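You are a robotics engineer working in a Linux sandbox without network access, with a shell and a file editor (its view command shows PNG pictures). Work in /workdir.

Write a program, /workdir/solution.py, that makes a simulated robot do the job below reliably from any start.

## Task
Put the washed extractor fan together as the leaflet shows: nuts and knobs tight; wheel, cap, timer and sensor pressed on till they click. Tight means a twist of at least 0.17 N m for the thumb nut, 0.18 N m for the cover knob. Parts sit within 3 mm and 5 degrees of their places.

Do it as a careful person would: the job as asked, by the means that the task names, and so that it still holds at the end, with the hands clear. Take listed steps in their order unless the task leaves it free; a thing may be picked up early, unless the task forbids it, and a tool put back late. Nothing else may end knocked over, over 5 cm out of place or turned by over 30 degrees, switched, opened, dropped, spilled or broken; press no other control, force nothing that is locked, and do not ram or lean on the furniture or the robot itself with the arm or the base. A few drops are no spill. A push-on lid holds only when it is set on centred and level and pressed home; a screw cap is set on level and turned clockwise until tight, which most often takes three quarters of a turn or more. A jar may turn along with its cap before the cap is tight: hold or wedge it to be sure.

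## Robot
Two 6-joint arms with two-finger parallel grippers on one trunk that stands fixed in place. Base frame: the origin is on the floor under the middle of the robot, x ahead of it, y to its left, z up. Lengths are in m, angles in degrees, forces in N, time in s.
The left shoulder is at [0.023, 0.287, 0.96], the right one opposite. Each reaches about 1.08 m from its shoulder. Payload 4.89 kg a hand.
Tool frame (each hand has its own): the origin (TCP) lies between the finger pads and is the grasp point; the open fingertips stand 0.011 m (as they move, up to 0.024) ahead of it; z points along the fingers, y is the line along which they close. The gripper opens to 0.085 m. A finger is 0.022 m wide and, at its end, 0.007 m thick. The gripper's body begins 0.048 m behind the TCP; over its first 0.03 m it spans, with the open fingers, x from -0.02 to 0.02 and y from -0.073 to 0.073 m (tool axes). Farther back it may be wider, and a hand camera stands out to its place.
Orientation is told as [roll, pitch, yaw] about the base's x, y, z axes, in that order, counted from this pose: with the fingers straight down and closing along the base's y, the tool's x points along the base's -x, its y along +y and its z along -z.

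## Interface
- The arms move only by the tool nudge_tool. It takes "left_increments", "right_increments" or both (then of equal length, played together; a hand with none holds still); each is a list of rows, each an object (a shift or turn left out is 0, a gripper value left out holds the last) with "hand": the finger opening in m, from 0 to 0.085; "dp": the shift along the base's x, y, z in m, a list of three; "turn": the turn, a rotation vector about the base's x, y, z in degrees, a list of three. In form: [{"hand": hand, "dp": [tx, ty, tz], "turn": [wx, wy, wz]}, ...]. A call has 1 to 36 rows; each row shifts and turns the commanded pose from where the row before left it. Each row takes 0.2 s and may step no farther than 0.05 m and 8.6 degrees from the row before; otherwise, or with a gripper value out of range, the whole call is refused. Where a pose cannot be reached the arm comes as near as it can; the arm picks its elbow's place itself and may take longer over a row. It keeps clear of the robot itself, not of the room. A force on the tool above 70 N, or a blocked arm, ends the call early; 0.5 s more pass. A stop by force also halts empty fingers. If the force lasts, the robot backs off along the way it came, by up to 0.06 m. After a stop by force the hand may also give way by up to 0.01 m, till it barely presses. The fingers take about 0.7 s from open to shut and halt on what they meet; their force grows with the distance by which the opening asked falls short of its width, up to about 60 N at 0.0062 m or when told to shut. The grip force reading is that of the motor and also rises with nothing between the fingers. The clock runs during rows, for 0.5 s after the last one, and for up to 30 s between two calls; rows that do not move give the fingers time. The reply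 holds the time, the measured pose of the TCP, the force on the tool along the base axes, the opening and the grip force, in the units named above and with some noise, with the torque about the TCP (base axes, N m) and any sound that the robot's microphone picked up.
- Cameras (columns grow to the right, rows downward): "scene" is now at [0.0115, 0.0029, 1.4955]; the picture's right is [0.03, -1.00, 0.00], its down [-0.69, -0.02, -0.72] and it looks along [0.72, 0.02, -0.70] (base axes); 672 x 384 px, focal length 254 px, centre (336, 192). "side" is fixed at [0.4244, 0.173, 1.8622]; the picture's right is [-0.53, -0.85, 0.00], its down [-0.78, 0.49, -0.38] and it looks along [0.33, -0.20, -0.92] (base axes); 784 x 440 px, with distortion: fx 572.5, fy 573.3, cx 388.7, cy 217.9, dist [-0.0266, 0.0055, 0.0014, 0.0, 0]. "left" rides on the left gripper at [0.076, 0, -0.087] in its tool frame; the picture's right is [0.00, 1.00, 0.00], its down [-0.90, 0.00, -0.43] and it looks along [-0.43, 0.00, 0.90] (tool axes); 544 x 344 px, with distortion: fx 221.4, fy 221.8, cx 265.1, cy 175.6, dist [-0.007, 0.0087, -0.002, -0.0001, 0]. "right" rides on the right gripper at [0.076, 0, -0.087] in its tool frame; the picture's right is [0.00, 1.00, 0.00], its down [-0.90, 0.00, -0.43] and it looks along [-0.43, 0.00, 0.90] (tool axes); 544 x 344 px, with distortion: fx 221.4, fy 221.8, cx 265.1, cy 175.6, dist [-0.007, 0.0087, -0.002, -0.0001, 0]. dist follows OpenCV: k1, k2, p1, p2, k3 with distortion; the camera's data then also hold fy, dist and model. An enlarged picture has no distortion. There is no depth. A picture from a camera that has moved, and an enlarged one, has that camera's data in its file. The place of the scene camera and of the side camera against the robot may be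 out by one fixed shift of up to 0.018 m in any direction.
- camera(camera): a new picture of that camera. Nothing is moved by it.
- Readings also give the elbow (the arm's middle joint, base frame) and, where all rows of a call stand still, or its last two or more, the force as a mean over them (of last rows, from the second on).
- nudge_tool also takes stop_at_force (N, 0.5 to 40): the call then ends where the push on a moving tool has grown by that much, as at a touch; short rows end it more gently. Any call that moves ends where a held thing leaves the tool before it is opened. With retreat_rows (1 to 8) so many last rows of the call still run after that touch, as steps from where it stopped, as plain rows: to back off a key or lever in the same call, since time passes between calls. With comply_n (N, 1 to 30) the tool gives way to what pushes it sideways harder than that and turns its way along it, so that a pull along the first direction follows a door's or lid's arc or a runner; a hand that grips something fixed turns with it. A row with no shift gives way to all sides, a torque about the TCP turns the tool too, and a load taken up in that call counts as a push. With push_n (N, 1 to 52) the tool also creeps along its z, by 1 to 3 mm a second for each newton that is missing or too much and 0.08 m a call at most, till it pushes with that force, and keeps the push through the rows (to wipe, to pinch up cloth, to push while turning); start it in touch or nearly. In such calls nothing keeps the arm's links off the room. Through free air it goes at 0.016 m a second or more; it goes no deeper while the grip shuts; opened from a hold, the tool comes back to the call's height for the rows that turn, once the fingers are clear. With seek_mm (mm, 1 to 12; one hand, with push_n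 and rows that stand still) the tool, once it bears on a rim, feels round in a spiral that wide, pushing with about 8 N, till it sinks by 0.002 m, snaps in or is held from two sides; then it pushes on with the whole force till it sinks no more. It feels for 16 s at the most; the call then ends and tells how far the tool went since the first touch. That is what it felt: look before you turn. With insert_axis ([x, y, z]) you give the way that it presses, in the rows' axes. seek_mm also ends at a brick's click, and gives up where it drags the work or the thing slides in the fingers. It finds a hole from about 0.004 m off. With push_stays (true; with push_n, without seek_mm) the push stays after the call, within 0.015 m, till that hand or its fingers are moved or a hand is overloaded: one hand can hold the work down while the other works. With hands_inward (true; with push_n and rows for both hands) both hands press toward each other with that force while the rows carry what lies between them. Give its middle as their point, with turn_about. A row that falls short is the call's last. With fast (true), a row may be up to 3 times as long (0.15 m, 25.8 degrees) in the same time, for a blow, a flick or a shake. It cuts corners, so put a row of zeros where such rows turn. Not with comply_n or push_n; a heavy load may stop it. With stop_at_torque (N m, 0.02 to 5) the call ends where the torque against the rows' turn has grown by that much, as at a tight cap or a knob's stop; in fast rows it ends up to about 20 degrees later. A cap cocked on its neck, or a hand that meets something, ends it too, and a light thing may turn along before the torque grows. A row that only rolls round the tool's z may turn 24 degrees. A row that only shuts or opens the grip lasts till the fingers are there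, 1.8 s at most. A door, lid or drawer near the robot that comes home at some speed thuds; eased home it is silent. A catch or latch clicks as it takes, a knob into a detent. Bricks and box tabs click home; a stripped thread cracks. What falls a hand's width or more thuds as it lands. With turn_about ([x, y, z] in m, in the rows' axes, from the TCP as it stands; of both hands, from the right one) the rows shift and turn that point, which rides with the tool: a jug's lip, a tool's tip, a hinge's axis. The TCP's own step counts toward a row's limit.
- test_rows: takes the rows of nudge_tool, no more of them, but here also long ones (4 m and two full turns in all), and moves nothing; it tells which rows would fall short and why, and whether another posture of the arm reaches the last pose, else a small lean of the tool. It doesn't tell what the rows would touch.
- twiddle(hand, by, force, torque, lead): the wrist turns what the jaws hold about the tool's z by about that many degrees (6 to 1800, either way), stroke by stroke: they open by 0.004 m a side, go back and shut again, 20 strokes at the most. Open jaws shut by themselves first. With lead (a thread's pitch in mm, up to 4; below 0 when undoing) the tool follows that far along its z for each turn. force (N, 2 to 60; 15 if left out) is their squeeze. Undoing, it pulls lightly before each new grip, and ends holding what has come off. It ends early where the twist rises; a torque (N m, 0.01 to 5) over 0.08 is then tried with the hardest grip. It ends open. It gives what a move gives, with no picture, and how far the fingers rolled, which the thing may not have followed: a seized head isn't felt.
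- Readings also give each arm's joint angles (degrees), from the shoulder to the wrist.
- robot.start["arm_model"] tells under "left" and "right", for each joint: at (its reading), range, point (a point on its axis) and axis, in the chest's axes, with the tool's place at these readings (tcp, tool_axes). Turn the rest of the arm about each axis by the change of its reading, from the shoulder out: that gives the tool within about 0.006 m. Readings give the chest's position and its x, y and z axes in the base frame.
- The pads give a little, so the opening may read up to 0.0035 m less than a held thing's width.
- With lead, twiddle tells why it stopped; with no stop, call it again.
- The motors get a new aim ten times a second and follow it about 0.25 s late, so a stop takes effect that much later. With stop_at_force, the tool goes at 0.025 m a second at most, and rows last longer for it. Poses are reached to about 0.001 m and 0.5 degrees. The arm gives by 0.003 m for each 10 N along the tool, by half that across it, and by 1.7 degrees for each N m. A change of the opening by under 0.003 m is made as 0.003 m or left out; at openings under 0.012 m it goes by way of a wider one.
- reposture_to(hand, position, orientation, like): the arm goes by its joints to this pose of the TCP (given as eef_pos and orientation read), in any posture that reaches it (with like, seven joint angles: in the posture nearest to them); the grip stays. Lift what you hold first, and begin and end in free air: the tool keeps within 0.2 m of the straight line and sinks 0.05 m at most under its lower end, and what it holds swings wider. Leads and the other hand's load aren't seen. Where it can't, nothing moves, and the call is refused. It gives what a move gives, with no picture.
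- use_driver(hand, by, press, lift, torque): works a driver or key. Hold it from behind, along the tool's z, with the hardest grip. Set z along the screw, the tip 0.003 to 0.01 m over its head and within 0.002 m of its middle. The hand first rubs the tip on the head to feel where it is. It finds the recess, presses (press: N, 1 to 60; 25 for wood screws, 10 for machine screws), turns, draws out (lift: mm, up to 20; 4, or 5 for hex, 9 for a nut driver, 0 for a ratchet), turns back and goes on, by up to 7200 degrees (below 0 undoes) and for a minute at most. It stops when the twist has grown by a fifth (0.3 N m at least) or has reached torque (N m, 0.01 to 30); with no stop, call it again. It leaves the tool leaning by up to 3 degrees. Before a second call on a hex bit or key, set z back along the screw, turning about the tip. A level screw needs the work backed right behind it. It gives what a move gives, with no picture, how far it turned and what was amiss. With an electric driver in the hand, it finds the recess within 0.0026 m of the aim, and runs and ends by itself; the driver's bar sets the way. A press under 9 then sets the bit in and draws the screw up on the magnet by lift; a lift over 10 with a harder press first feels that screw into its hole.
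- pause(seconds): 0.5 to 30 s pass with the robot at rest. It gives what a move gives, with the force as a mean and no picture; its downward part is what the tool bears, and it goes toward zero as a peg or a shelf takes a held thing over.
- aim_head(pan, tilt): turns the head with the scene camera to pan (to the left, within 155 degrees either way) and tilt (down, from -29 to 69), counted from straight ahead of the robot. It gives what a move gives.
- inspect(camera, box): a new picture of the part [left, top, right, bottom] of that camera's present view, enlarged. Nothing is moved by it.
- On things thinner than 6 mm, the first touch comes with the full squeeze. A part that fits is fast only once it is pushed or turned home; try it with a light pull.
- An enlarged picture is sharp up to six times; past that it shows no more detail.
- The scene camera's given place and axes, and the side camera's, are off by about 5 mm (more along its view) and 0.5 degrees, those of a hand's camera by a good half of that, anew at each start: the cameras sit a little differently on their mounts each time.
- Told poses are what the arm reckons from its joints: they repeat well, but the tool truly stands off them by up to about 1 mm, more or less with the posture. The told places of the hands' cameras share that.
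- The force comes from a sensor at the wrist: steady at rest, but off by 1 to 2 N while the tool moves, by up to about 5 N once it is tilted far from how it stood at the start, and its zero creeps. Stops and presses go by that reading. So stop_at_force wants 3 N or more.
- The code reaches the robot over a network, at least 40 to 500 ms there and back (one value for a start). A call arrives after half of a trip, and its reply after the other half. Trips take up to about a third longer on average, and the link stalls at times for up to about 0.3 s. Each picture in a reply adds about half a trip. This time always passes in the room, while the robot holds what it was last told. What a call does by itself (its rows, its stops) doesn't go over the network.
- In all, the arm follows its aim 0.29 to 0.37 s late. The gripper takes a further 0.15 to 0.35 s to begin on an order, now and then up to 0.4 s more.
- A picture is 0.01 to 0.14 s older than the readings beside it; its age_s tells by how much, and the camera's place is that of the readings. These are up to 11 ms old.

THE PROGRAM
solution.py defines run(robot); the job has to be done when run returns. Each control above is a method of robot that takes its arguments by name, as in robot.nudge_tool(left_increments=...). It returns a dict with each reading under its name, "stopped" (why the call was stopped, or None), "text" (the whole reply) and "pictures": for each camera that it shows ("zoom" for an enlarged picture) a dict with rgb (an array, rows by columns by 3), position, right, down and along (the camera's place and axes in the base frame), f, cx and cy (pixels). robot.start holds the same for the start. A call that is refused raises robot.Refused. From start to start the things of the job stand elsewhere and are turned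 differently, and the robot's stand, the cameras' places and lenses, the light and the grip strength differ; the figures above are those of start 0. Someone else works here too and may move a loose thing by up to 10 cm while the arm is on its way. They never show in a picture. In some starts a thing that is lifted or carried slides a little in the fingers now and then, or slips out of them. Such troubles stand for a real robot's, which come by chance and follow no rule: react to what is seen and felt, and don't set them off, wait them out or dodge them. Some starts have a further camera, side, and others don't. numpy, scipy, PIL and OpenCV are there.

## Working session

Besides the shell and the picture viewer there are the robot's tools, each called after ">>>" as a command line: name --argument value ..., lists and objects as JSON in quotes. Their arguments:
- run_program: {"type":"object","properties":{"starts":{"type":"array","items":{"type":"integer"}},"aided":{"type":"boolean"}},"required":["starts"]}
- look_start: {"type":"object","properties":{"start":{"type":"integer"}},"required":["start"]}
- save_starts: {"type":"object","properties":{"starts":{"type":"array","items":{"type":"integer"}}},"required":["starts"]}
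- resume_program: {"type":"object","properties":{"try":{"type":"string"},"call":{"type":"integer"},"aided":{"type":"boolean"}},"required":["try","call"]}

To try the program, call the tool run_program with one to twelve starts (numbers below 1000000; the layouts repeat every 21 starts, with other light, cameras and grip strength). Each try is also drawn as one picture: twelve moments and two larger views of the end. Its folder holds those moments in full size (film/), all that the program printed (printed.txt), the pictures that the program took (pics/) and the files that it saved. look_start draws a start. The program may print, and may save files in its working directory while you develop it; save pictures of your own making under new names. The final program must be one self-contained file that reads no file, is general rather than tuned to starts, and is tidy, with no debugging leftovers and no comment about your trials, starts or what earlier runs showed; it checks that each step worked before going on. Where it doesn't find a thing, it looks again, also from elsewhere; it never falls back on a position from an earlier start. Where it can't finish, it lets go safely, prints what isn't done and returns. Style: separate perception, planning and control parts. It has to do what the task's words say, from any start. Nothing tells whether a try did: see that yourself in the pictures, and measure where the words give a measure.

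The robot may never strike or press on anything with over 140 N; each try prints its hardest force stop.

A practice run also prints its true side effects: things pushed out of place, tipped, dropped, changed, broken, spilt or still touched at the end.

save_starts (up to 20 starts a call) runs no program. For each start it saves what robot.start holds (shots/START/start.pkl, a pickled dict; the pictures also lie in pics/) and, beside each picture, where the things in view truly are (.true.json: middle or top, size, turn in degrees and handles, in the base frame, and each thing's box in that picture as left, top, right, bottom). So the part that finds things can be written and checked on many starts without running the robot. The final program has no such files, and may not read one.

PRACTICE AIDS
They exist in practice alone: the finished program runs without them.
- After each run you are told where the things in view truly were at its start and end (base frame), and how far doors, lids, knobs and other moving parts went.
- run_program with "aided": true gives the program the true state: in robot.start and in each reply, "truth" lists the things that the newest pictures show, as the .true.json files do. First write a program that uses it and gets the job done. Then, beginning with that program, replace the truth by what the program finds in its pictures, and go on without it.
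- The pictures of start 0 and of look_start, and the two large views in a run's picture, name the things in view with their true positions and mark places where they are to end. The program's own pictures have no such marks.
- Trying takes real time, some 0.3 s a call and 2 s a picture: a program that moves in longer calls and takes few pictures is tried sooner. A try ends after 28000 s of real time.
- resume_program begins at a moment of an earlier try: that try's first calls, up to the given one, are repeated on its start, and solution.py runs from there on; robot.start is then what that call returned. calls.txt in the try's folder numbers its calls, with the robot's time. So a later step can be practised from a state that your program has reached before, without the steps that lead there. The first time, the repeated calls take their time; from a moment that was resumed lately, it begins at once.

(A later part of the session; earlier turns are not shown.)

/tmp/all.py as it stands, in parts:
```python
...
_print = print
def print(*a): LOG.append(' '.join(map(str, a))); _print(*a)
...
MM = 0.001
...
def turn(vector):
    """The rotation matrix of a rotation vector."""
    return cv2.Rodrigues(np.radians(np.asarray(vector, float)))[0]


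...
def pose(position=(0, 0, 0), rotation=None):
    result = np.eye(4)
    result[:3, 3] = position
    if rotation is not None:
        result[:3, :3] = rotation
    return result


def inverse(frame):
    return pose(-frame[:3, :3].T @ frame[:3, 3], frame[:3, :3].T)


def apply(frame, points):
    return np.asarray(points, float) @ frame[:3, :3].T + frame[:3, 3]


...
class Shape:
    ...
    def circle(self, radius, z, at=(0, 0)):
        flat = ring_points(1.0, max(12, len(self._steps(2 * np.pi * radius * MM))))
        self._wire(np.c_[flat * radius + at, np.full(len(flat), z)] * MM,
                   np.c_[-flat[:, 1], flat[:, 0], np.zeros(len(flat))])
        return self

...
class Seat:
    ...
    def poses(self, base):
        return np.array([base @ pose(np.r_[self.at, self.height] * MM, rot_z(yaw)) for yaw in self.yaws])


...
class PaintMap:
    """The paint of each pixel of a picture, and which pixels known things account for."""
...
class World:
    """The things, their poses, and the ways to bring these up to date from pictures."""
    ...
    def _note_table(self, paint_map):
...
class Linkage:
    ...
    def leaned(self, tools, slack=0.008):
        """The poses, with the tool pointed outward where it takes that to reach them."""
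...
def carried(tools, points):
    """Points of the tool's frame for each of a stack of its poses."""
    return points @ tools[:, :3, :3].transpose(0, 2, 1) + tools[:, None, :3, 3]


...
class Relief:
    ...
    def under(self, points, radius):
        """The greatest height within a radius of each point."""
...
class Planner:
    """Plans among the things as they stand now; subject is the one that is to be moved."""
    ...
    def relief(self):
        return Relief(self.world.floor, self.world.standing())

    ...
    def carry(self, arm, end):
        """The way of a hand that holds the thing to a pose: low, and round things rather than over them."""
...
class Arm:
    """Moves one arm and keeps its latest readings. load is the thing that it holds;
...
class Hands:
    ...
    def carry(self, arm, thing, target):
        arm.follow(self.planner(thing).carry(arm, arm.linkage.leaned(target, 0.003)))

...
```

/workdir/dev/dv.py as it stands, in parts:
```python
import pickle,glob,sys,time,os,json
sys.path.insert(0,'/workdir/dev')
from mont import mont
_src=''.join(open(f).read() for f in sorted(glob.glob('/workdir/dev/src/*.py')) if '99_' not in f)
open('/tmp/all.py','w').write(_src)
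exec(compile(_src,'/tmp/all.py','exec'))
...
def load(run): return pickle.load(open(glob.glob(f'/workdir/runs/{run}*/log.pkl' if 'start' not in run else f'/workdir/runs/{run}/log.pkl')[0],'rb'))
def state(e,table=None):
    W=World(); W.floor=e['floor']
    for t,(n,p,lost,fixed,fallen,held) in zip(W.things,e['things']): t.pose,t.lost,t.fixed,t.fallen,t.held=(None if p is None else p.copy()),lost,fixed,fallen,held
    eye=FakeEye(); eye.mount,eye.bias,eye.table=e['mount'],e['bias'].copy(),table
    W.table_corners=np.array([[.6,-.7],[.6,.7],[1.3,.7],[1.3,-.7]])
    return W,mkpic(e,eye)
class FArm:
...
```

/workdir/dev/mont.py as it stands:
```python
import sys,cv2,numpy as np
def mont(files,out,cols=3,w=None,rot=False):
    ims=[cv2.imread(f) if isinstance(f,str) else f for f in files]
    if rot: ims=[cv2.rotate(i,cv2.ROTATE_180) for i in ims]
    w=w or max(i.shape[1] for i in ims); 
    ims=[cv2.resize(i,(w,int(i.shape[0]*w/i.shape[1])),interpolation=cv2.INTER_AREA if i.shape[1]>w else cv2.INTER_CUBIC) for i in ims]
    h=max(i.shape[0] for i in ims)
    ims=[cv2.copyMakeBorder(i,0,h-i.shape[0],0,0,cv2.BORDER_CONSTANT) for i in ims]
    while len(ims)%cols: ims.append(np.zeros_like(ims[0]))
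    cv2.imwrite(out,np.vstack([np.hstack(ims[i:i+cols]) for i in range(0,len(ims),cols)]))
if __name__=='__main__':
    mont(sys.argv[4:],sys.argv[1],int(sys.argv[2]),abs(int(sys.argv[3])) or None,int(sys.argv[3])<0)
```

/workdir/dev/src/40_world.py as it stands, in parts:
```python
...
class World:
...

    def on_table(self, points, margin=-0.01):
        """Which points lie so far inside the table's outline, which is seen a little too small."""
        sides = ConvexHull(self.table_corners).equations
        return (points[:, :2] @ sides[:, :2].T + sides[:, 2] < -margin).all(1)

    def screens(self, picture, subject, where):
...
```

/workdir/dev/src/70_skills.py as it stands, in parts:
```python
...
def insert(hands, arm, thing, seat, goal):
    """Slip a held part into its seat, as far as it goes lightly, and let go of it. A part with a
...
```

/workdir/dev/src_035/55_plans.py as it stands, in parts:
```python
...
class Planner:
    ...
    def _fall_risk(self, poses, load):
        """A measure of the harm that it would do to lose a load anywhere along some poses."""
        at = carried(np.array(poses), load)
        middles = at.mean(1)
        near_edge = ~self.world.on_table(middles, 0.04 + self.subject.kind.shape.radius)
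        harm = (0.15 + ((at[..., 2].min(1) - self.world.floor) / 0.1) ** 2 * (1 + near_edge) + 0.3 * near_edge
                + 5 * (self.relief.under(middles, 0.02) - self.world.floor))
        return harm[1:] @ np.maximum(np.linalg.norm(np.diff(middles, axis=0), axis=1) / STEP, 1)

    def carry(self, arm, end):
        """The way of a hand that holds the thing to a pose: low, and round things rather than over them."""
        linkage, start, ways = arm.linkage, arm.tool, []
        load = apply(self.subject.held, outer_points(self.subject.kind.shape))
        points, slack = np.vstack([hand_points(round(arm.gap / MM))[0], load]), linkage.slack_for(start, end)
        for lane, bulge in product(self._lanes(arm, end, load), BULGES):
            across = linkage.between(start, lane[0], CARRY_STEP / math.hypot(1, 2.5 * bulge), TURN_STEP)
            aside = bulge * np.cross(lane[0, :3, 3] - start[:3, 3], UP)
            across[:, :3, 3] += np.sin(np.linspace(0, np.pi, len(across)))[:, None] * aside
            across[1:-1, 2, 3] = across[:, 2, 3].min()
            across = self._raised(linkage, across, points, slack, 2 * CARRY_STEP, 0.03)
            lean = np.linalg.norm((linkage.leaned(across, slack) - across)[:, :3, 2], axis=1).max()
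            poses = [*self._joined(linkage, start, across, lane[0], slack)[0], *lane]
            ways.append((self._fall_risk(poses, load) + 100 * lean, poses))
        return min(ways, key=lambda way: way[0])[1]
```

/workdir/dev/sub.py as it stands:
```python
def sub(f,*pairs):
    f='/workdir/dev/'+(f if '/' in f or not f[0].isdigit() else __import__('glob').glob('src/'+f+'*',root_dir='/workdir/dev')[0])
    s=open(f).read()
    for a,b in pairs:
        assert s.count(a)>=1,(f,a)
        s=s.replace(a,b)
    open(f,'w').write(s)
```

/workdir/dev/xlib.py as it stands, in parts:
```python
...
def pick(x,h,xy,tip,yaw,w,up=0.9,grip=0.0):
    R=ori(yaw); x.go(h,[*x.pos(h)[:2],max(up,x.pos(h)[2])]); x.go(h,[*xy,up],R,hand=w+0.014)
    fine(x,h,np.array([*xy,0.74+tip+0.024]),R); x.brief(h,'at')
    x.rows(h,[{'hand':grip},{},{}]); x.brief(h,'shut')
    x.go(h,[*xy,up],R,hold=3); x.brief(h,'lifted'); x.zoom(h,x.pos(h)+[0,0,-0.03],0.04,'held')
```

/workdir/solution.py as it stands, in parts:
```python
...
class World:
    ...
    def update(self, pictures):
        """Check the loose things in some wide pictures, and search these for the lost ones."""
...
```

```bash
cd /workdir/runs/037_start309 && python - <<'E'
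import json,glob,numpy as np
F=sorted(glob.glob('pics/*.json'))
print(json.load(open(F[10])))
out=[]
for f in F:
    d=json.load(open(f)); out.append((f[5:-5],np.round(d['position'],3)))
z=[i for i,o in enumerate(out) if 'zoom' in o[0]]
for o in out[z[-1]-3:z[-1]+1]: print(*o)
print(len(z), [out[i][0] for i in z][-60:])
E
sed -n 425,470p calls.txt | tr '\n' ';'
```

```text
{'position': [0.7636, -0.4001, 1.146], 'right': [0.0063, 1.0, -0.002], 'down': [0.9013, -0.0049, 0.4331], 'along': [0.4331, -0.0046, -0.9014], 'f': 221.4, 'cx': 265.1, 'cy': 175.6, 'fy': 221.8, 'dist': [-0.007, 0.0087, -0.002, -0.0001, 0], 'model': 'radial', 'age_s': 0.049}
462_zoom [ 0.933 -0.033  1.029]
464_right [0.658 0.172 0.95 ]
465_zoom [0.658 0.172 0.95 ]
467_zoom [0.647 0.171 0.866]
66 ['060_zoom', '063_zoom', '074_zoom', '077_zoom', '083_zoom', '089_zoom', '092_zoom', '094_zoom', '100_zoom', '111_zoom', '138_zoom', '156_zoom', '159_zoom', '161_zoom', '171_zoom', '180_zoom', '207_zoom', '227_zoom', '229_zoom', '232_zoom', '235_zoom', '239_zoom', '256_zoom', '259_zoom', '261_zoom', '266_zoom', '284_zoom', '288_zoom', '290_zoom', '295_zoom', '302_zoom', '304_zoom', '309_zoom', '315_zoom', '318_zoom', '322_zoom', '335_zoom', '339_zoom', '341_zoom', '345_zoom', '351_zoom', '353_zoom', '358_zoom', '370_zoom', '373_zoom', '375_zoom', '384_zoom', '393_zoom', '397_zoom', '399_zoom', '403_zoom', '413_zoom', '417_zoom', '419_zoom', '423_zoom', '431_zoom', '450_zoom', '462_zoom', '465_zoom', '467_zoom']
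425 1178.0 s nudge_tool;426 1182.9 s nudge_tool;427 1183.1 s camera;428 1186.3 s nudge_tool;429 1186.6 s camera;430 1190.3 s nudge_tool;431 1190.6 s camera;432 1193.6 s nudge_tool;433 1193.8 s camera;434 1196.8 s nudge_tool;435 1197.0 s camera;436 1202.0 s nudge_tool;437 1205.8 s nudge_tool;438 1206.0 s camera;439 1209.2 s nudge_tool;440 1209.4 s camera;441 1213.2 s nudge_tool;442 1213.5 s camera;443 1216.5 s nudge_tool;444 1216.7 s camera;445 1219.7 s nudge_tool;446 1219.9 s camera;447 1226.1 s nudge_tool;448 1231.0 s nudge_tool;449 1231.2 s camera;450 1237.2 s nudge_tool;451 1237.5 s camera;452 1241.2 s nudge_tool;453 1241.5 s camera;454 1249.7 s nudge_tool;455 1250.7 s nudge_tool;456 1251.0 s camera;457 1256.6 s nudge_tool;458 1261.3 s nudge_tool;459 1261.5 s camera;460 1267.5 s nudge_tool;461 1267.8 s camera;462 1271.5 s nudge_tool;463 1271.8 s camera;464 1280.0 s nudge_tool;465 1281.1 s nudge_tool;466 1281.3 s camera;467 1286.0 s nudge_tool;468 1286.2 s camera;469 1291.7 s nudge_tool;470 1291.9 s camera;
```

```bash
cd /workdir/runs/037_start309 && python - <<'E'
import json,glob,numpy as np
F=sorted(glob.glob('pics/*.json'),key=lambda f:int(f[5:].split('_')[0]))
for f in F:
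    n=int(f[5:].split('_')[0])
    if 462<=n<=480: d=json.load(open(f)); print(f[5:-5],np.round(d['position'],3),np.round(d['along'],2))
E
grep -n inspect calls.txt | tail -2; n=$(grep -n inspect calls.txt | tail -1 | cut -d: -f1); sed -n "$n,$((n+12))p" calls.txt | tr '\n' ';'
```

```text
462_zoom [ 0.933 -0.033  1.029] [-0.35  0.15 -0.92]
464_right [0.658 0.172 0.95 ] [ 0.36  0.35 -0.86]
465_zoom [0.658 0.172 0.95 ] [ 0.37  0.35 -0.86]
467_zoom [0.647 0.171 0.866] [ 0.45  0.36 -0.82]
474_right [ 0.794 -0.14   1.068] [-0.31  0.3  -0.9 ]
476_right [ 0.665 -0.107  1.066] [ 0.41  0.12 -0.9 ]
478_right [ 0.757 -0.011  1.065] [-0.11 -0.42 -0.9 ]
412:412 1140.9 s inspect
414:414 1144.8 s inspect
414 1144.8 s inspect;415 1146.2 s nudge_tool;416 1148.6 s nudge_tool;417 1150.7 s nudge_tool;418 1155.4 s nudge_tool;419 1160.9 s nudge_tool;420 1161.1 s camera;421 1166.3 s nudge_tool;422 1166.5 s camera;423 1171.9 s nudge_tool;424 1172.2 s camera;425 1178.0 s nudge_tool;426 1182.9 s nudge_tool;
```

```bash
cd /workdir/runs && cat > /tmp/inner.py <<'E'
import json,glob,sys,numpy as np,cv2
tiles=[]
for d in sorted(glob.glob(f'/workdir/runs/{sys.argv[1]}_start*')):
    F=sorted(glob.glob(d+'/pics/*_zoom.json'),key=lambda f:int(f.split('/')[-1].split('_')[0]))
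    best=[]
    for f in F:
        im=cv2.imread(f[:-5]+'.png'); h=cv2.cvtColor(im,cv2.COLOR_BGR2HSV)
        blue=((h[...,0]>95)&(h[...,0]<125)&(h[...,1]>110)).mean(); green=((h[...,0]>55)&(h[...,0]<90)&(h[...,1]>115)&(h[...,2]>50)).mean()
        amber=((h[...,0]>14)&(h[...,0]<32)&(h[...,1]>150)&(h[...,2]>90)).mean()
        best.append((f,blue,green,amber))
    seen=[b for b in best if b[1]>0.003]
    timer=[b for b in seen if b[2]>0.05][-1]
    before=[b for b in seen if b[0]<timer[0] and b[3]>0.02 and b[2]<0.02]
    row=[cv2.resize(cv2.imread(b[0][:-5]+'.png'),(240,152),interpolation=cv2.INTER_AREA) for b in (before[-1],timer)]
    t=np.hstack(row); cv2.putText(t,d.split('start')[-1],(4,16),0,0.55,(255,255,255),2); tiles.append(t)
while len(tiles)%3: tiles.append(np.zeros_like(tiles[0]))
cv2.imwrite('/tmp/inner.png',np.vstack([np.hstack(tiles[i:i+3]) for i in range(0,len(tiles),3)]))
E
python /tmp/inner.py 037
```

```text
Traceback (most recent call last):
  File "/tmp/inner.py", line 12, in <module>
    timer=[b for b in seen if b[2]>0.05][-1]
          ~~~~~~~~~~~~~~~~~~~~~~~~~~~~~~^^^^
IndexError: list index out of range
```

View /tmp/inner.png

```text
The path /tmp/inner.png does not exist. Please provide a valid path.
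```

```bash
cd /workdir/runs && cat > /tmp/inner.py <<'E'
import json,glob,sys,numpy as np,cv2
PL={20:(.765,-.05),6:(.765,0),7:(.765,-.05),8:(.765,.05),9:(.765,.05),10:(.765,0),11:(.765,0),12:(.765,0),13:(.765,.1),14:(.765,-.1),15:(.865,-.1),16:(.765,-.05),17:(.765,0),18:(.765,.1),19:(.765,.1),0:(.815,0)}
PL.update(eval(sys.argv[2]) if len(sys.argv)>2 else {})
tiles=[]
for d in sorted(glob.glob(f'/workdir/runs/{sys.argv[1]}_start*')):
    s=int(d.split('start')[-1]); c=np.array(PL[s%21])
    F=sorted(glob.glob(d+'/pics/*_zoom.json'),key=lambda f:int(f.split('/')[-1].split('_')[0]))
    row=[]
    for off,r in (((.052,.078,.785),.026),((.05,-.06,.79),.034)):
        P=np.r_[c+off[:2],off[2]]; pick=None
        for f in F:
            j=json.load(open(f)); v=P-j['position']; z=v@j['along']
            px=np.array([j['cx']+j['f']*(v@j['right'])/z, j['cy']+j['f']*(v@j['down'])/z])
            if 0<z<.2 and np.abs(px-(272,172)).max()<25 and j['f']>400: pick=(f,px,j['f']*r/z)
        if pick is None: row.append(np.zeros((170,170,3),np.uint8)); continue
        im=cv2.imread(pick[0][:-5]+'.png'); row.append(cv2.resize(cv2.getRectSubPix(im,(int(2*pick[2]),)*2,tuple(map(float,pick[1]))),(170,170),interpolation=cv2.INTER_AREA))
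    t=np.hstack(row); cv2.putText(t,str(s),(4,16),0,0.55,(255,255,255),2); tiles.append(t)
while len(tiles)%4: tiles.append(np.zeros_like(tiles[0]))
cv2.imwrite('/tmp/inner.png',np.vstack([np.hstack(tiles[i:i+4]) for i in range(0,len(tiles),4)]))
E
python /tmp/inner.py 037; cp /tmp/inner.py /workdir/dev/inner.py; cp /workdir/solution.py /workdir/dev/final_037.py; cp -r /workdir/dev/src /workdir/dev/src_037
```

```text
(no output)
```

View /tmp/inner.png

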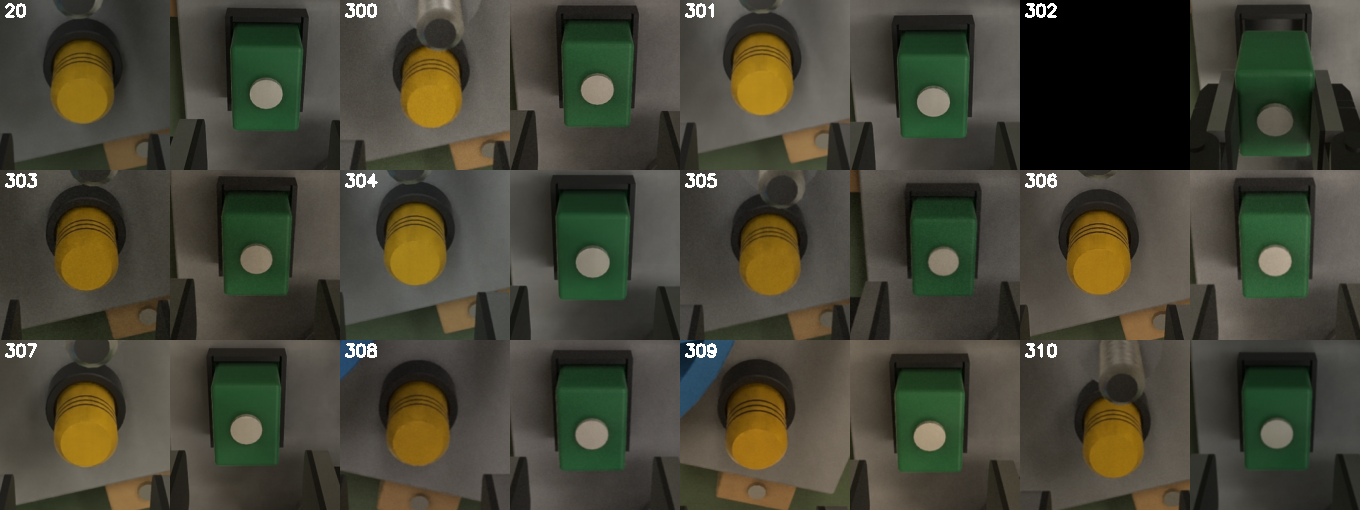

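```bash
cd /workdir/dev && cat src/50_reach.py && cat > carries.py <<'E'
from dv import *
import dv
def table_of(L):
    W=World(); tab={}
    for i in range(2,12):
        e=L[i]; _,p=state(e,tab.get(e['hand']))
        if p.eye.table is None: p.eye.table=tab[e['hand']]
        tab[e['hand']]=p.eye.table; W._note_table(PaintMap(p))
    return W.table_corners
def carries(run):
    L=load(run); tc=table_of(L); out=[]
    for k in range(13,len(L)):
        held=[i for i,t in enumerate(L[k]['things']) if t[5] is not None]
        if held and L[k-1]['things'][held[0]][5] is None:
            W,p=state(L[k]); W.table_corners=tc; t=W.things[held[0]]
            out.append(dict(run=run,k=k,things=L[k]['things'],floor=L[k]['floor'],tc=tc,i=held[0],hand=L[k]['hand'],gap=L[k]['gap'],start=t.pose@inverse(t.held),end=p.tool))
    return out
if __name__=='__main__':
    import glob
    C=[c for d in sorted(glob.glob('/workdir/runs/036_start*')+glob.glob('/workdir/runs/034_start*')) for c in carries(d.split('/')[-1])]
    pickle.dump(C,open('carries.pkl','wb')); dv._print(len(C))
    for r in sorted({c['run'] for c in C}):
        c=[c for c in C if c['run']==r][0]; s=ConvexHull(c['tc']).equations; P=c['things'][0][1][:2,3]
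        dv._print(r,P.round(3),'plate middle to edge',(-(s[:,:2]@P+s[:,2])).min().round(3))
E
python carries.py
```

```text
# ======================================================================================
# Planning: where an arm reaches
# ======================================================================================

ROLL_LIMIT = 165.0

Posture = namedtuple("Posture", "slack roll bearing wrist")
Posture.__doc__ = "Reach to spare, the last joint's turn, the arm's heading, and the middles of the wrist's housings."


class Linkage:
    """The kinematics of one arm with its elbow up; the methods take stacks of tool poses."""

    def __init__(self, model, chest):
        points, axes, tcp = apply(chest, model["point"]), np.array(model["axis"]), apply(chest, model["tcp"])
        self.base = points[0]
        links = np.array([points[3] - points[1], points[4] - points[3]])
        self.span = np.linalg.norm(np.cross(links, axes[1]), axis=1).sum()
        self.offset = (points[5] - self.base) @ axes[1]
        self.wrist = abs((tcp - points[5]) @ axes[5])
        self.hand = abs((tcp - points[5]) @ axes[6])

    def posture(self, tools):
        ahead = tools[..., :3, 2]
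        centre = tools[..., :3, 3] - self.hand * ahead
        away = centre - self.base
        distance = np.maximum(np.hypot(away[..., 0], away[..., 1]), abs(self.offset))
        bearing = np.arctan2(away[..., 1], away[..., 0]) - np.arcsin(self.offset / distance)
        left = np.stack([-np.sin(bearing), np.cos(bearing), np.zeros_like(bearing)], -1)
        outward = unit(np.cross(ahead, left))
        knuckle = centre - self.wrist * outward
        forearm_end = knuckle - self.offset * left
        roll = np.arctan2(*((tools[..., :3, axis] * outward).sum(-1) * sign for axis, sign in ((1, 1), (0, -1))))
        return Posture(self.span - np.linalg.norm(forearm_end - self.base, axis=-1), np.degrees(roll),
                       np.degrees(bearing), np.stack([centre, knuckle, forearm_end], -2))

    def leaned(self, tools, slack=0.008):
        """The poses, with the tool pointed outward where it takes that to reach them."""
        tools = np.array(tools)
        for _ in range(8):
            posture = self.posture(tools)
            bearing, lean = np.radians(posture.bearing), np.clip(slack - posture.slack, 0, 0.05) / self.hand
            axis = np.stack([np.sin(bearing), -np.cos(bearing), np.zeros_like(bearing)], -1)
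            tools[..., :3, :3] = Rotation.from_rotvec(axis * lean[..., None]).as_matrix() @ tools[..., :3, :3]
        return tools

    def slack_for(self, start, end):
        """How much reach to spare on the way between two poses."""
        return np.clip(self.posture(np.array([start, end])).slack.min(), 0.003, 0.008)

    def facing(self, position, roll=0.0):
        """The pose with the fingers straight down and the last joint at this angle."""
        return pose(position, tool_rotation(self.posture(pose(position, TOOL_DOWN)).bearing - roll))

    def tilt_and_yaw(self, tool):
        """A tool's rotation as a lean after a yaw, the yaw counted so that the last joint can follow it."""
        lean, posture = swing(-UP, tool[:3, 2]), self.posture(tool)
        yaw, near = heading(-(lean.T @ tool[:3, 0])), posture.bearing - posture.roll
        return np.r_[turn_vector(lean), near + wrap(yaw - near)]

    def between(self, start, end, step, turn_step):
        """Poses from one to another, both included, no farther apart than these steps."""
        first, last = self.tilt_and_yaw(start), self.tilt_and_yaw(end)
        shift = end[:3, 3] - start[:3, 3]
        count = math.ceil(max(np.linalg.norm(shift) / step, np.linalg.norm(last - first) / turn_step, 1))
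        parts = np.linspace(0, 1, count + 1)
        angles = first + parts[:, None] * (last - first)
        return np.array([pose(start[:3, 3] + part * shift, turn(now[:3]) @ tool_rotation(now[3]))
                         for part, now in zip(parts, angles)])
309
034_start63 [0.814 0.001] plate middle to edge 0.194
034_start64 [0.815 0.05 ] plate middle to edge 0.193
034_start65 [0.765 0.05 ] plate middle to edge 0.193
034_start66 [ 0.765 -0.051] plate middle to edge 0.193
034_start67 [0.815 0.05 ] plate middle to edge 0.191
034_start68 [ 0.816 -0.049] plate middle to edge 0.193
034_start69 [ 0.764 -0.001] plate middle to edge 0.191
034_start70 [ 0.765 -0.05 ] plate middle to edge 0.194
034_start71 [0.764 0.051] plate middle to edge 0.189
034_start72 [0.765 0.05 ] plate middle to edge 0.194
034_start73 [0.765 0.   ] plate middle to edge 0.196
034_start74 [0.765 0.   ] plate middle to edge 0.19
036_start200 [ 0.765 -0.001] plate middle to edge 0.192
036_start201 [0.765 0.   ] plate middle to edge 0.193
036_start202 [0.765 0.1  ] plate middle to edge 0.193
036_start203 [ 0.764 -0.1  ] plate middle to edge 0.193
036_start204 [ 0.865 -0.1  ] plate middle to edge 0.194
036_start205 [ 0.765 -0.05 ] plate middle to edge 0.19
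036_start206 [0.765 0.   ] plate middle to edge 0.194
036_start207 [0.765 0.1  ] plate middle to edge 0.195
036_start208 [0.765 0.1  ] plate middle to edge 0.189
036_start210 [0.815 0.   ] plate middle to edge 0.191
036_start77 [ 0.765 -0.1  ] plate middle to edge 0.193
036_start98 [ 0.765 -0.101] plate middle to edge 0.194
```

```bash
cd /workdir/dev && cat > paths.py <<'E'
from dv import *
import dv,sys
C=pickle.load(open('carries.pkl','rb'))
def setup(c):
    W=World(); W.floor=c['floor']; W.table_corners=c['tc']
    for t,(n,p,lost,fixed,fallen,held) in zip(W.things,c['things']): t.pose,t.lost,t.fixed,t.fallen,t.held=(None if p is None else p.copy()),lost,fixed,fallen,held
    arm=FArm(c['hand'],c['start']); arm.gap=c['gap']
    return W,arm,W.things[c['i']]
def plan(c):
    W,arm,t=setup(c); P=Planner(W,[arm],t); poses=P.carry(arm,arm.linkage.leaned(c['end'],0.003))
    rows=Arm.rows(poses); tools=[poses[0]]
    for r in rows: tools.append(pose(tools[-1][:3,3]+r['dp'],turn(r['turn'])@tools[-1][:3,:3]))
    at=carried(np.array(tools),apply(t.held,t.kind.shape.corners)); m=at.mean(1); h=at[...,2].min(1)-W.floor
    s=ConvexHull(c['tc']).equations; d=-(m[:,:2]@s[:,:2].T+s[:,2]).max(1)
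    return W,t,P,m,h,d
def tile(c,res):
    W,t,P,m,h,d=res; px,py=W.plate.pose[:2,3]
    x0,y0,sc=px+0.2,py+0.42,400
    H=P.relief.heights; r0=int((px-0.25-.3)*1000); c0=int((py-0.42+.9)*1000)
    im=cv2.resize(np.clip((H[r0:r0+450,c0:c0+840]-W.floor)*1300+70,0,255).astype(np.uint8)[::-1,::-1],None,fx=.4,fy=.4,interpolation=cv2.INTER_AREA)
    im=cv2.cvtColor(im,cv2.COLOR_GRAY2BGR); f=lambda p:(int((y0-p[1])*sc),int((x0-p[0])*sc))
    cv2.polylines(im,[np.array([f(p) for p in c['tc']])],True,(0,160,0),1)
    for p,z in zip(m,h): cv2.circle(im,f(p),2,tuple(int(v) for v in cv2.applyColorMap(np.uint8([[np.clip(z/.15*255,0,255)]]),cv2.COLORMAP_JET)[0,0]),-1)
    cv2.putText(im,f"{c['run'][9:]} {t.kind.name} {len(m)} rows",(3,12),0,.4,(255,255,255),1); return im
if __name__=='__main__':
    names=sys.argv[1].split(','); sel=[c for c in C if c['things'][c['i']][0] in names and c['run'].startswith('036')][:int(sys.argv[2])]
    T=[tile(c,plan(c)) for c in sel]
    while len(T)%4: T.append(np.zeros_like(T[0]))
    cv2.imwrite('/tmp/v.png',np.vstack([np.hstack(T[i:i+4]) for i in range(0,len(T),4)]))
E
time python paths.py cap,knob 24
```

```text
real	0m31.210s
user	0m31.575s
sys	0m0.349s
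```

View /tmp/v.png

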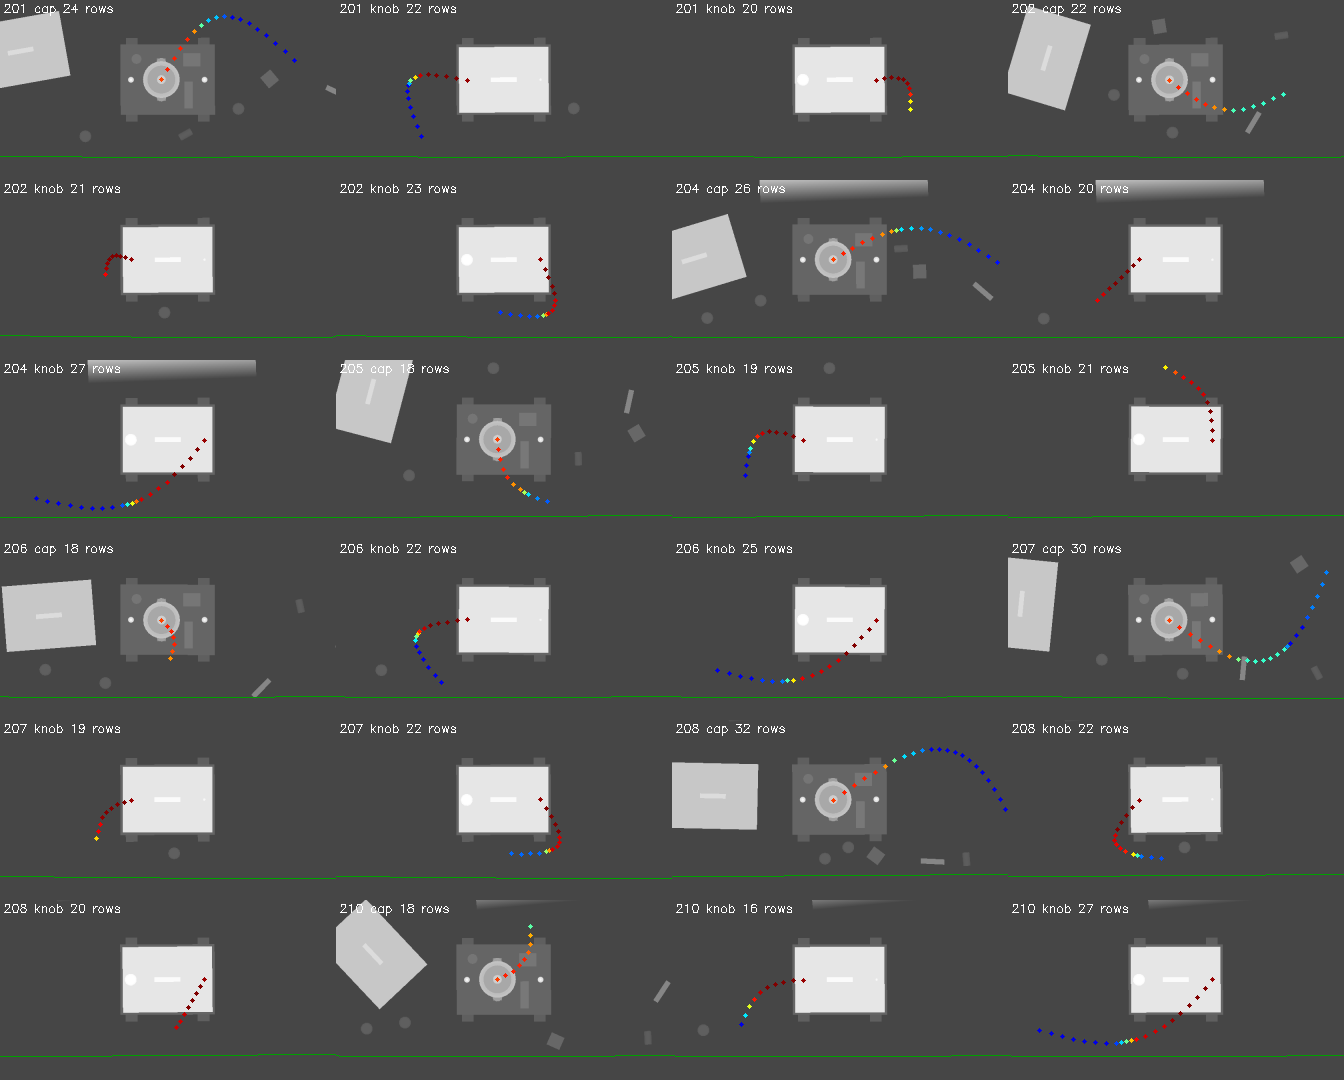

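```bash
cd /workdir/dev && cat > /tmp/ev.py <<'E'
from paths import *
import collections
R=collections.defaultdict(list)
for c in C[::1]:
    W,t,P,m,h,d=plan(c)
    R[t.kind.name].append((len(m),np.mean(.5*np.exp(-d/(.025+.5*h))),np.sum(.5*np.exp(-d/(.025+.5*h))),np.mean((h/.1)**2),np.mean(P.relief.under(m,.01)>W.floor+.02),d[h>.06].min(initial=1)))
for n,v in R.items():
    v=np.array(v); dv._print('%-10s n %3d rows %.1f  P(off) mean %.3f sum %.2f h2 %.2f over things %.2f  high&near<5cm %d'%(n,len(v),*v.mean(0)[:5],(v[:,5]<.05).sum()))
E
(python -c "import sys; sys.path.insert(0,'.'); exec(open('/tmp/ev.py').read())" > /tmp/ev_old.txt 2>&1 &) ; sleep 5
python - <<'E'
from sub import sub
sub('40',('''    def on_table(self, points, margin=-0.01):
        """Which points lie so far inside the table's outline, which is seen a little too small."""
        sides = ConvexHull(self.table_corners).equations
        return (points[:, :2] @ sides[:, :2].T + sides[:, 2] < -margin).all(1)
''','''    def from_edge(self, points):
        """How far some points lie inside the table's outline, which is seen a little too small."""
        sides = ConvexHull(self.table_corners).equations
        return -(points[:, :2] @ sides[:, :2].T + sides[:, 2]).max(1)

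    def on_table(self, points, margin=-0.01):
        return self.from_edge(points) > margin
'''))
sub('55',('''        """A measure of the harm that it would do to lose a load anywhere along some poses."""
        at = carried(np.array(poses), load)
        middles = at.mean(1)
        near_edge = ~self.world.on_table(middles, 0.04 + self.subject.kind.shape.radius)
        harm = (0.15 + ((at[..., 2].min(1) - self.world.floor) / 0.1) ** 2 * (1 + near_edge) + 0.3 * near_edge
                + 5 * (self.relief.under(middles, 0.02) - self.world.floor))
''','''        """A measure of the harm that it would do to lose a load anywhere along some poses.
        The worst is that it bounces off the table, and it bounces the farther the higher it was."""
        at = carried(np.array(poses), load)
        middles, heights = at.mean(1), np.maximum(at[..., 2].min(1) - self.world.floor, 0)
        over_edge = np.exp(-self.world.from_edge(middles) / (0.025 + heights / 2))
        harm = 0.15 + (heights / 0.1) ** 2 + 5 * (self.relief.under(middles, 0.02) - self.world.floor) + 30 * over_edge
'''),('''"""The way of a hand that holds the thing to a pose: low, and round things rather than over them."""''',
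'''"""The way of a hand that holds the thing to a pose: low, round things, and well inside the table's edge."""'''))
E
python paths.py cap,knob 24; python -c "import sys; sys.path.insert(0,'.'); exec(open('/tmp/ev.py').read())"; echo old; cat /tmp/ev_old.txt
```

```text
motor      n  24 rows 21.8  P(off) mean 0.013 sum 0.28 h2 0.43 over things 0.53  high&near<5cm 0
thumb nut  n  48 rows 24.4  P(off) mean 0.035 sum 0.82 h2 0.55 over things 0.47  high&near<5cm 2
wheel      n  24 rows 25.5  P(off) mean 0.023 sum 0.60 h2 0.83 over things 0.40  high&near<5cm 0
cap        n  22 rows 27.1  P(off) mean 0.035 sum 0.92 h2 0.81 over things 0.47  high&near<5cm 0
sensor     n  49 rows 27.3  P(off) mean 0.021 sum 0.57 h2 0.22 over things 0.20  high&near<5cm 1
timer      n  52 rows 26.7  P(off) mean 0.011 sum 0.37 h2 0.13 over things 0.11  high&near<5cm 0
filter     n  22 rows 29.3  P(off) mean 0.042 sum 1.11 h2 0.80 over things 0.46  high&near<5cm 0
cover      n  23 rows 29.4  P(off) mean 0.029 sum 0.84 h2 1.34 over things 0.51  high&near<5cm 0
knob       n  45 rows 29.0  P(off) mean 0.042 sum 1.20 h2 1.19 over things 0.27  high&near<5cm 0
old
motor      n  24 rows 21.7  P(off) mean 0.378 sum 14.01 h2 0.44 over things 0.54  high&near<5cm 1
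thumb nut  n  48 rows 21.2  P(off) mean 0.052 sum 1.12 h2 0.49 over things 0.47  high&near<5cm 1
wheel      n  24 rows 24.2  P(off) mean 0.053 sum 1.31 h2 0.84 over things 0.40  high&near<5cm 1
cap        n  22 rows 22.9  P(off) mean 0.071 sum 1.46 h2 0.84 over things 0.47  high&near<5cm 0
sensor     n  49 rows 25.8  P(off) mean 0.044 sum 1.33 h2 0.26 over things 0.20  high&near<5cm 1
timer      n  52 rows 25.2  P(off) mean 0.019 sum 0.57 h2 0.12 over things 0.11  high&near<5cm 1
filter     n  22 rows 27.3  P(off) mean 0.073 sum 1.93 h2 0.16 over things 0.19  high&near<5cm 0
cover      n  23 rows 28.8  P(off) mean 0.034 sum 0.97 h2 1.41 over things 0.54  high&near<5cm 0
knob       n  45 rows 23.9  P(off) mean 0.221 sum 6.52 h2 1.25 over things 0.32  high&near<5cm 11
```

View /tmp/v.png

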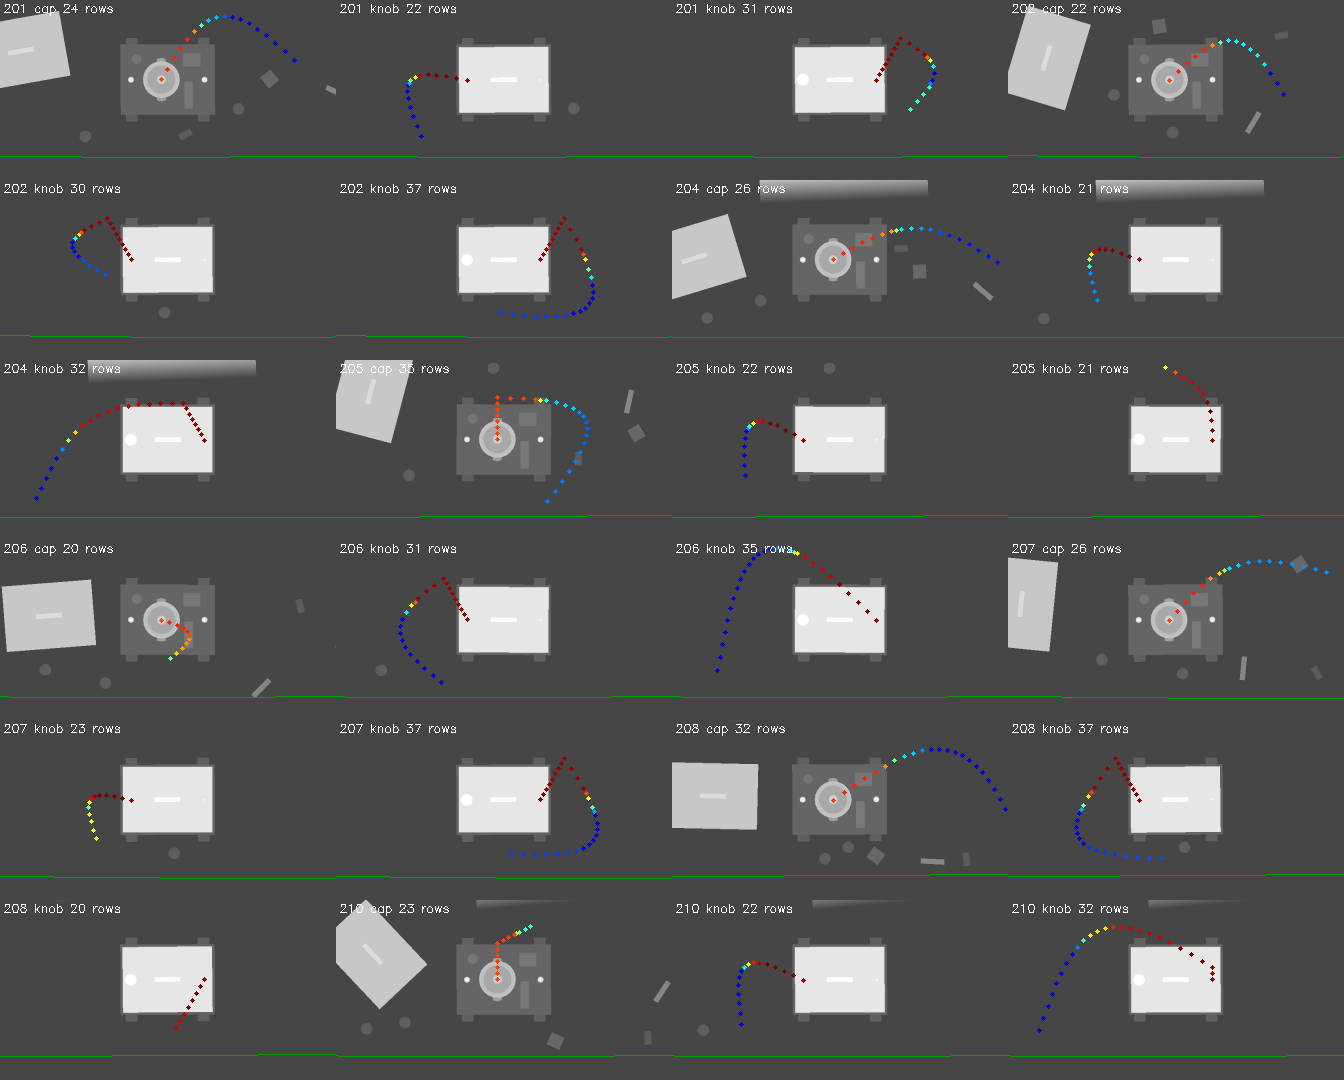

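```bash
cd /workdir/dev && python - <<'E'
from sub import sub
sub('55',('''        """A measure of the harm that it would do to lose a load anywhere along some poses.
        The worst is that it bounces off the table, and it bounces the farther the higher it was."""
        at = carried(np.array(poses), load)
        middles, heights = at.mean(1), np.maximum(at[..., 2].min(1) - self.world.floor, 0)
        over_edge = np.exp(-self.world.from_edge(middles) / (0.025 + heights / 2))
        harm = 0.15 + (heights / 0.1) ** 2 + 5 * (self.relief.under(middles, 0.02) - self.world.floor) + 30 * over_edge
''','''        """A measure of the harm that it would do to lose a load anywhere along some poses. The worst
        is that it bounces off the table or out of reach; a round thing from high up bounces farthest."""
        at, floor = carried(np.array(poses), load), self.world.floor
        middles, heights = at.mean(1), at[..., 2].min(1) - floor
        fall = np.maximum(heights - (self.relief.under(middles, 0.001) - floor) / 2, 0)
        bounce = 0.02 + fall * (0.5 if self.subject.kind.is_round else 0.2)
        away = np.min([np.linalg.norm((middles - arm.linkage.base)[:, :2], axis=1) for arm in self.arms], 0)
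        margin = np.minimum(self.world.from_edge(middles), PICKING_RANGE - away)
        harm = (0.15 + (heights / 0.1) ** 2 + 5 * (self.relief.under(middles, 0.02) - floor)
                + 30 * np.exp(-margin / bounce))
'''),('''thing.kind.period < 90 and abs''','''thing.kind.is_round and abs'''),
('''MOST_HOVER = 13 * MM
''','''MOST_HOVER = 13 * MM
PICKING_RANGE = 1.04
'''))
sub('24',('''    @property
    def symmetries(self):''','''    @property
    def is_round(self):
        return self.period < 90

    @property
    def symmetries(self):'''))
E
sed -i "s/P=Planner(W,\[arm\],t)/P=Planner(W,[arm,FArm('left' if c['hand']=='right' else 'right')],t)/" paths.py
cat > /tmp/ev.py <<'E'
from paths import *
import collections
R=collections.defaultdict(list)
for c in C:
    W,t,P,m,h,d=plan(c)
    away=np.min([np.linalg.norm((m-a.linkage.base)[:,:2],axis=1) for a in P.arms],0)
    b=.02+h*(.5 if t.kind.period<90 else .2)
    R[t.kind.name].append((len(m),np.mean(.5*np.exp(-np.maximum(d,0)/b)),np.mean(.5*np.exp(-np.maximum(1.04-away,0)/b)),np.mean((h/.1)**2),np.mean(P.relief.under(m,.01)>W.floor+.02),d[h>.06].min(initial=1),d.min()))
for n,v in R.items():
    v=np.array(v); dv._print('%-10s n %3d rows %.1f  P(off) %.3f P(far) %.3f h2 %.2f over things %.2f  high&near<5cm %d least d %.3f'%(n,len(v),*v.mean(0)[:5],(v[:,5]<.05).sum(),v[:,6].min()))
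E
mkdir -p /tmp/old && rm -rf /tmp/old/* && cp -r src_037 /tmp/old/src && sed "s#/workdir/dev/src/#/tmp/old/src/#; s#/tmp/all.py#/tmp/old/all.py#g; s#sys.path.insert(0,'/workdir/dev')#sys.path.append('/workdir/dev')#" dv.py > /tmp/old/dv.py && cp paths.py carries.pkl /tmp/ev.py /tmp/old/ && (cd /tmp/old && python ev.py > /tmp/ev_old.txt 2>&1 &)
python paths.py cap,knob 24; python -c "import sys; sys.path.insert(0,'.'); exec(open('/tmp/ev.py').read())"; echo old; cat /tmp/ev_old.txt
```

```text
motor      n  24 rows 21.4  P(off) 0.002 P(far) 0.004 h2 0.45 over things 0.56  high&near<5cm 0 least d 0.066
thumb nut  n  48 rows 21.5  P(off) 0.036 P(far) 0.013 h2 0.56 over things 0.53  high&near<5cm 1 least d 0.020
wheel      n  24 rows 23.6  P(off) 0.030 P(far) 0.030 h2 0.97 over things 0.42  high&near<5cm 0 least d 0.027
cap        n  22 rows 23.1  P(off) 0.047 P(far) 0.022 h2 0.89 over things 0.53  high&near<5cm 0 least d 0.000
sensor     n  49 rows 26.9  P(off) 0.017 P(far) 0.009 h2 0.24 over things 0.22  high&near<5cm 1 least d 0.030
timer      n  52 rows 26.4  P(off) 0.004 P(far) 0.001 h2 0.14 over things 0.12  high&near<5cm 0 least d 0.038
filter     n  22 rows 26.8  P(off) 0.011 P(far) 0.002 h2 0.86 over things 0.48  high&near<5cm 0 least d 0.025
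cover      n  23 rows 28.8  P(off) 0.004 P(far) 0.004 h2 1.43 over things 0.53  high&near<5cm 0 least d 0.189
knob       n  45 rows 26.0  P(off) 0.048 P(far) 0.027 h2 1.34 over things 0.33  high&near<5cm 0 least d 0.016
old
motor      n  24 rows 21.7  P(off) 0.023 P(far) 0.003 h2 0.44 over things 0.54  high&near<5cm 1 least d -0.141
thumb nut  n  48 rows 21.2  P(off) 0.044 P(far) 0.012 h2 0.49 over things 0.47  high&near<5cm 1 least d 0.020
wheel      n  24 rows 24.2  P(off) 0.047 P(far) 0.023 h2 0.84 over things 0.40  high&near<5cm 1 least d 0.015
cap        n  22 rows 22.9  P(off) 0.063 P(far) 0.018 h2 0.84 over things 0.47  high&near<5cm 0 least d 0.000
sensor     n  49 rows 25.8  P(off) 0.031 P(far) 0.009 h2 0.26 over things 0.20  high&near<5cm 1 least d -0.054
timer      n  52 rows 25.2  P(off) 0.008 P(far) 0.001 h2 0.12 over things 0.11  high&near<5cm 1 least d -0.003
filter     n  22 rows 27.3  P(off) 0.031 P(far) 0.000 h2 0.16 over things 0.19  high&near<5cm 0 least d 0.025
cover      n  23 rows 28.8  P(off) 0.004 P(far) 0.005 h2 1.41 over things 0.54  high&near<5cm 0 least d 0.189
knob       n  45 rows 23.9  P(off) 0.102 P(far) 0.021 h2 1.25 over things 0.32  high&near<5cm 11 least d -0.107
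```

View /tmp/v.png

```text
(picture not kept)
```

```bash
cd /workdir/dev && (cd /tmp/old && sed -i "s#/tmp/v.png#/tmp/v_old.png#" paths.py && python paths.py filter 8) && python paths.py filter 8 && python - <<'E'
import cv2,numpy as np
cv2.imwrite('/tmp/v2.png',np.vstack([cv2.imread('/tmp/v_old.png'),np.full((6,1344,3),255,np.uint8),cv2.imread('/tmp/v.png')]))
E
```

```text
(no output)
```

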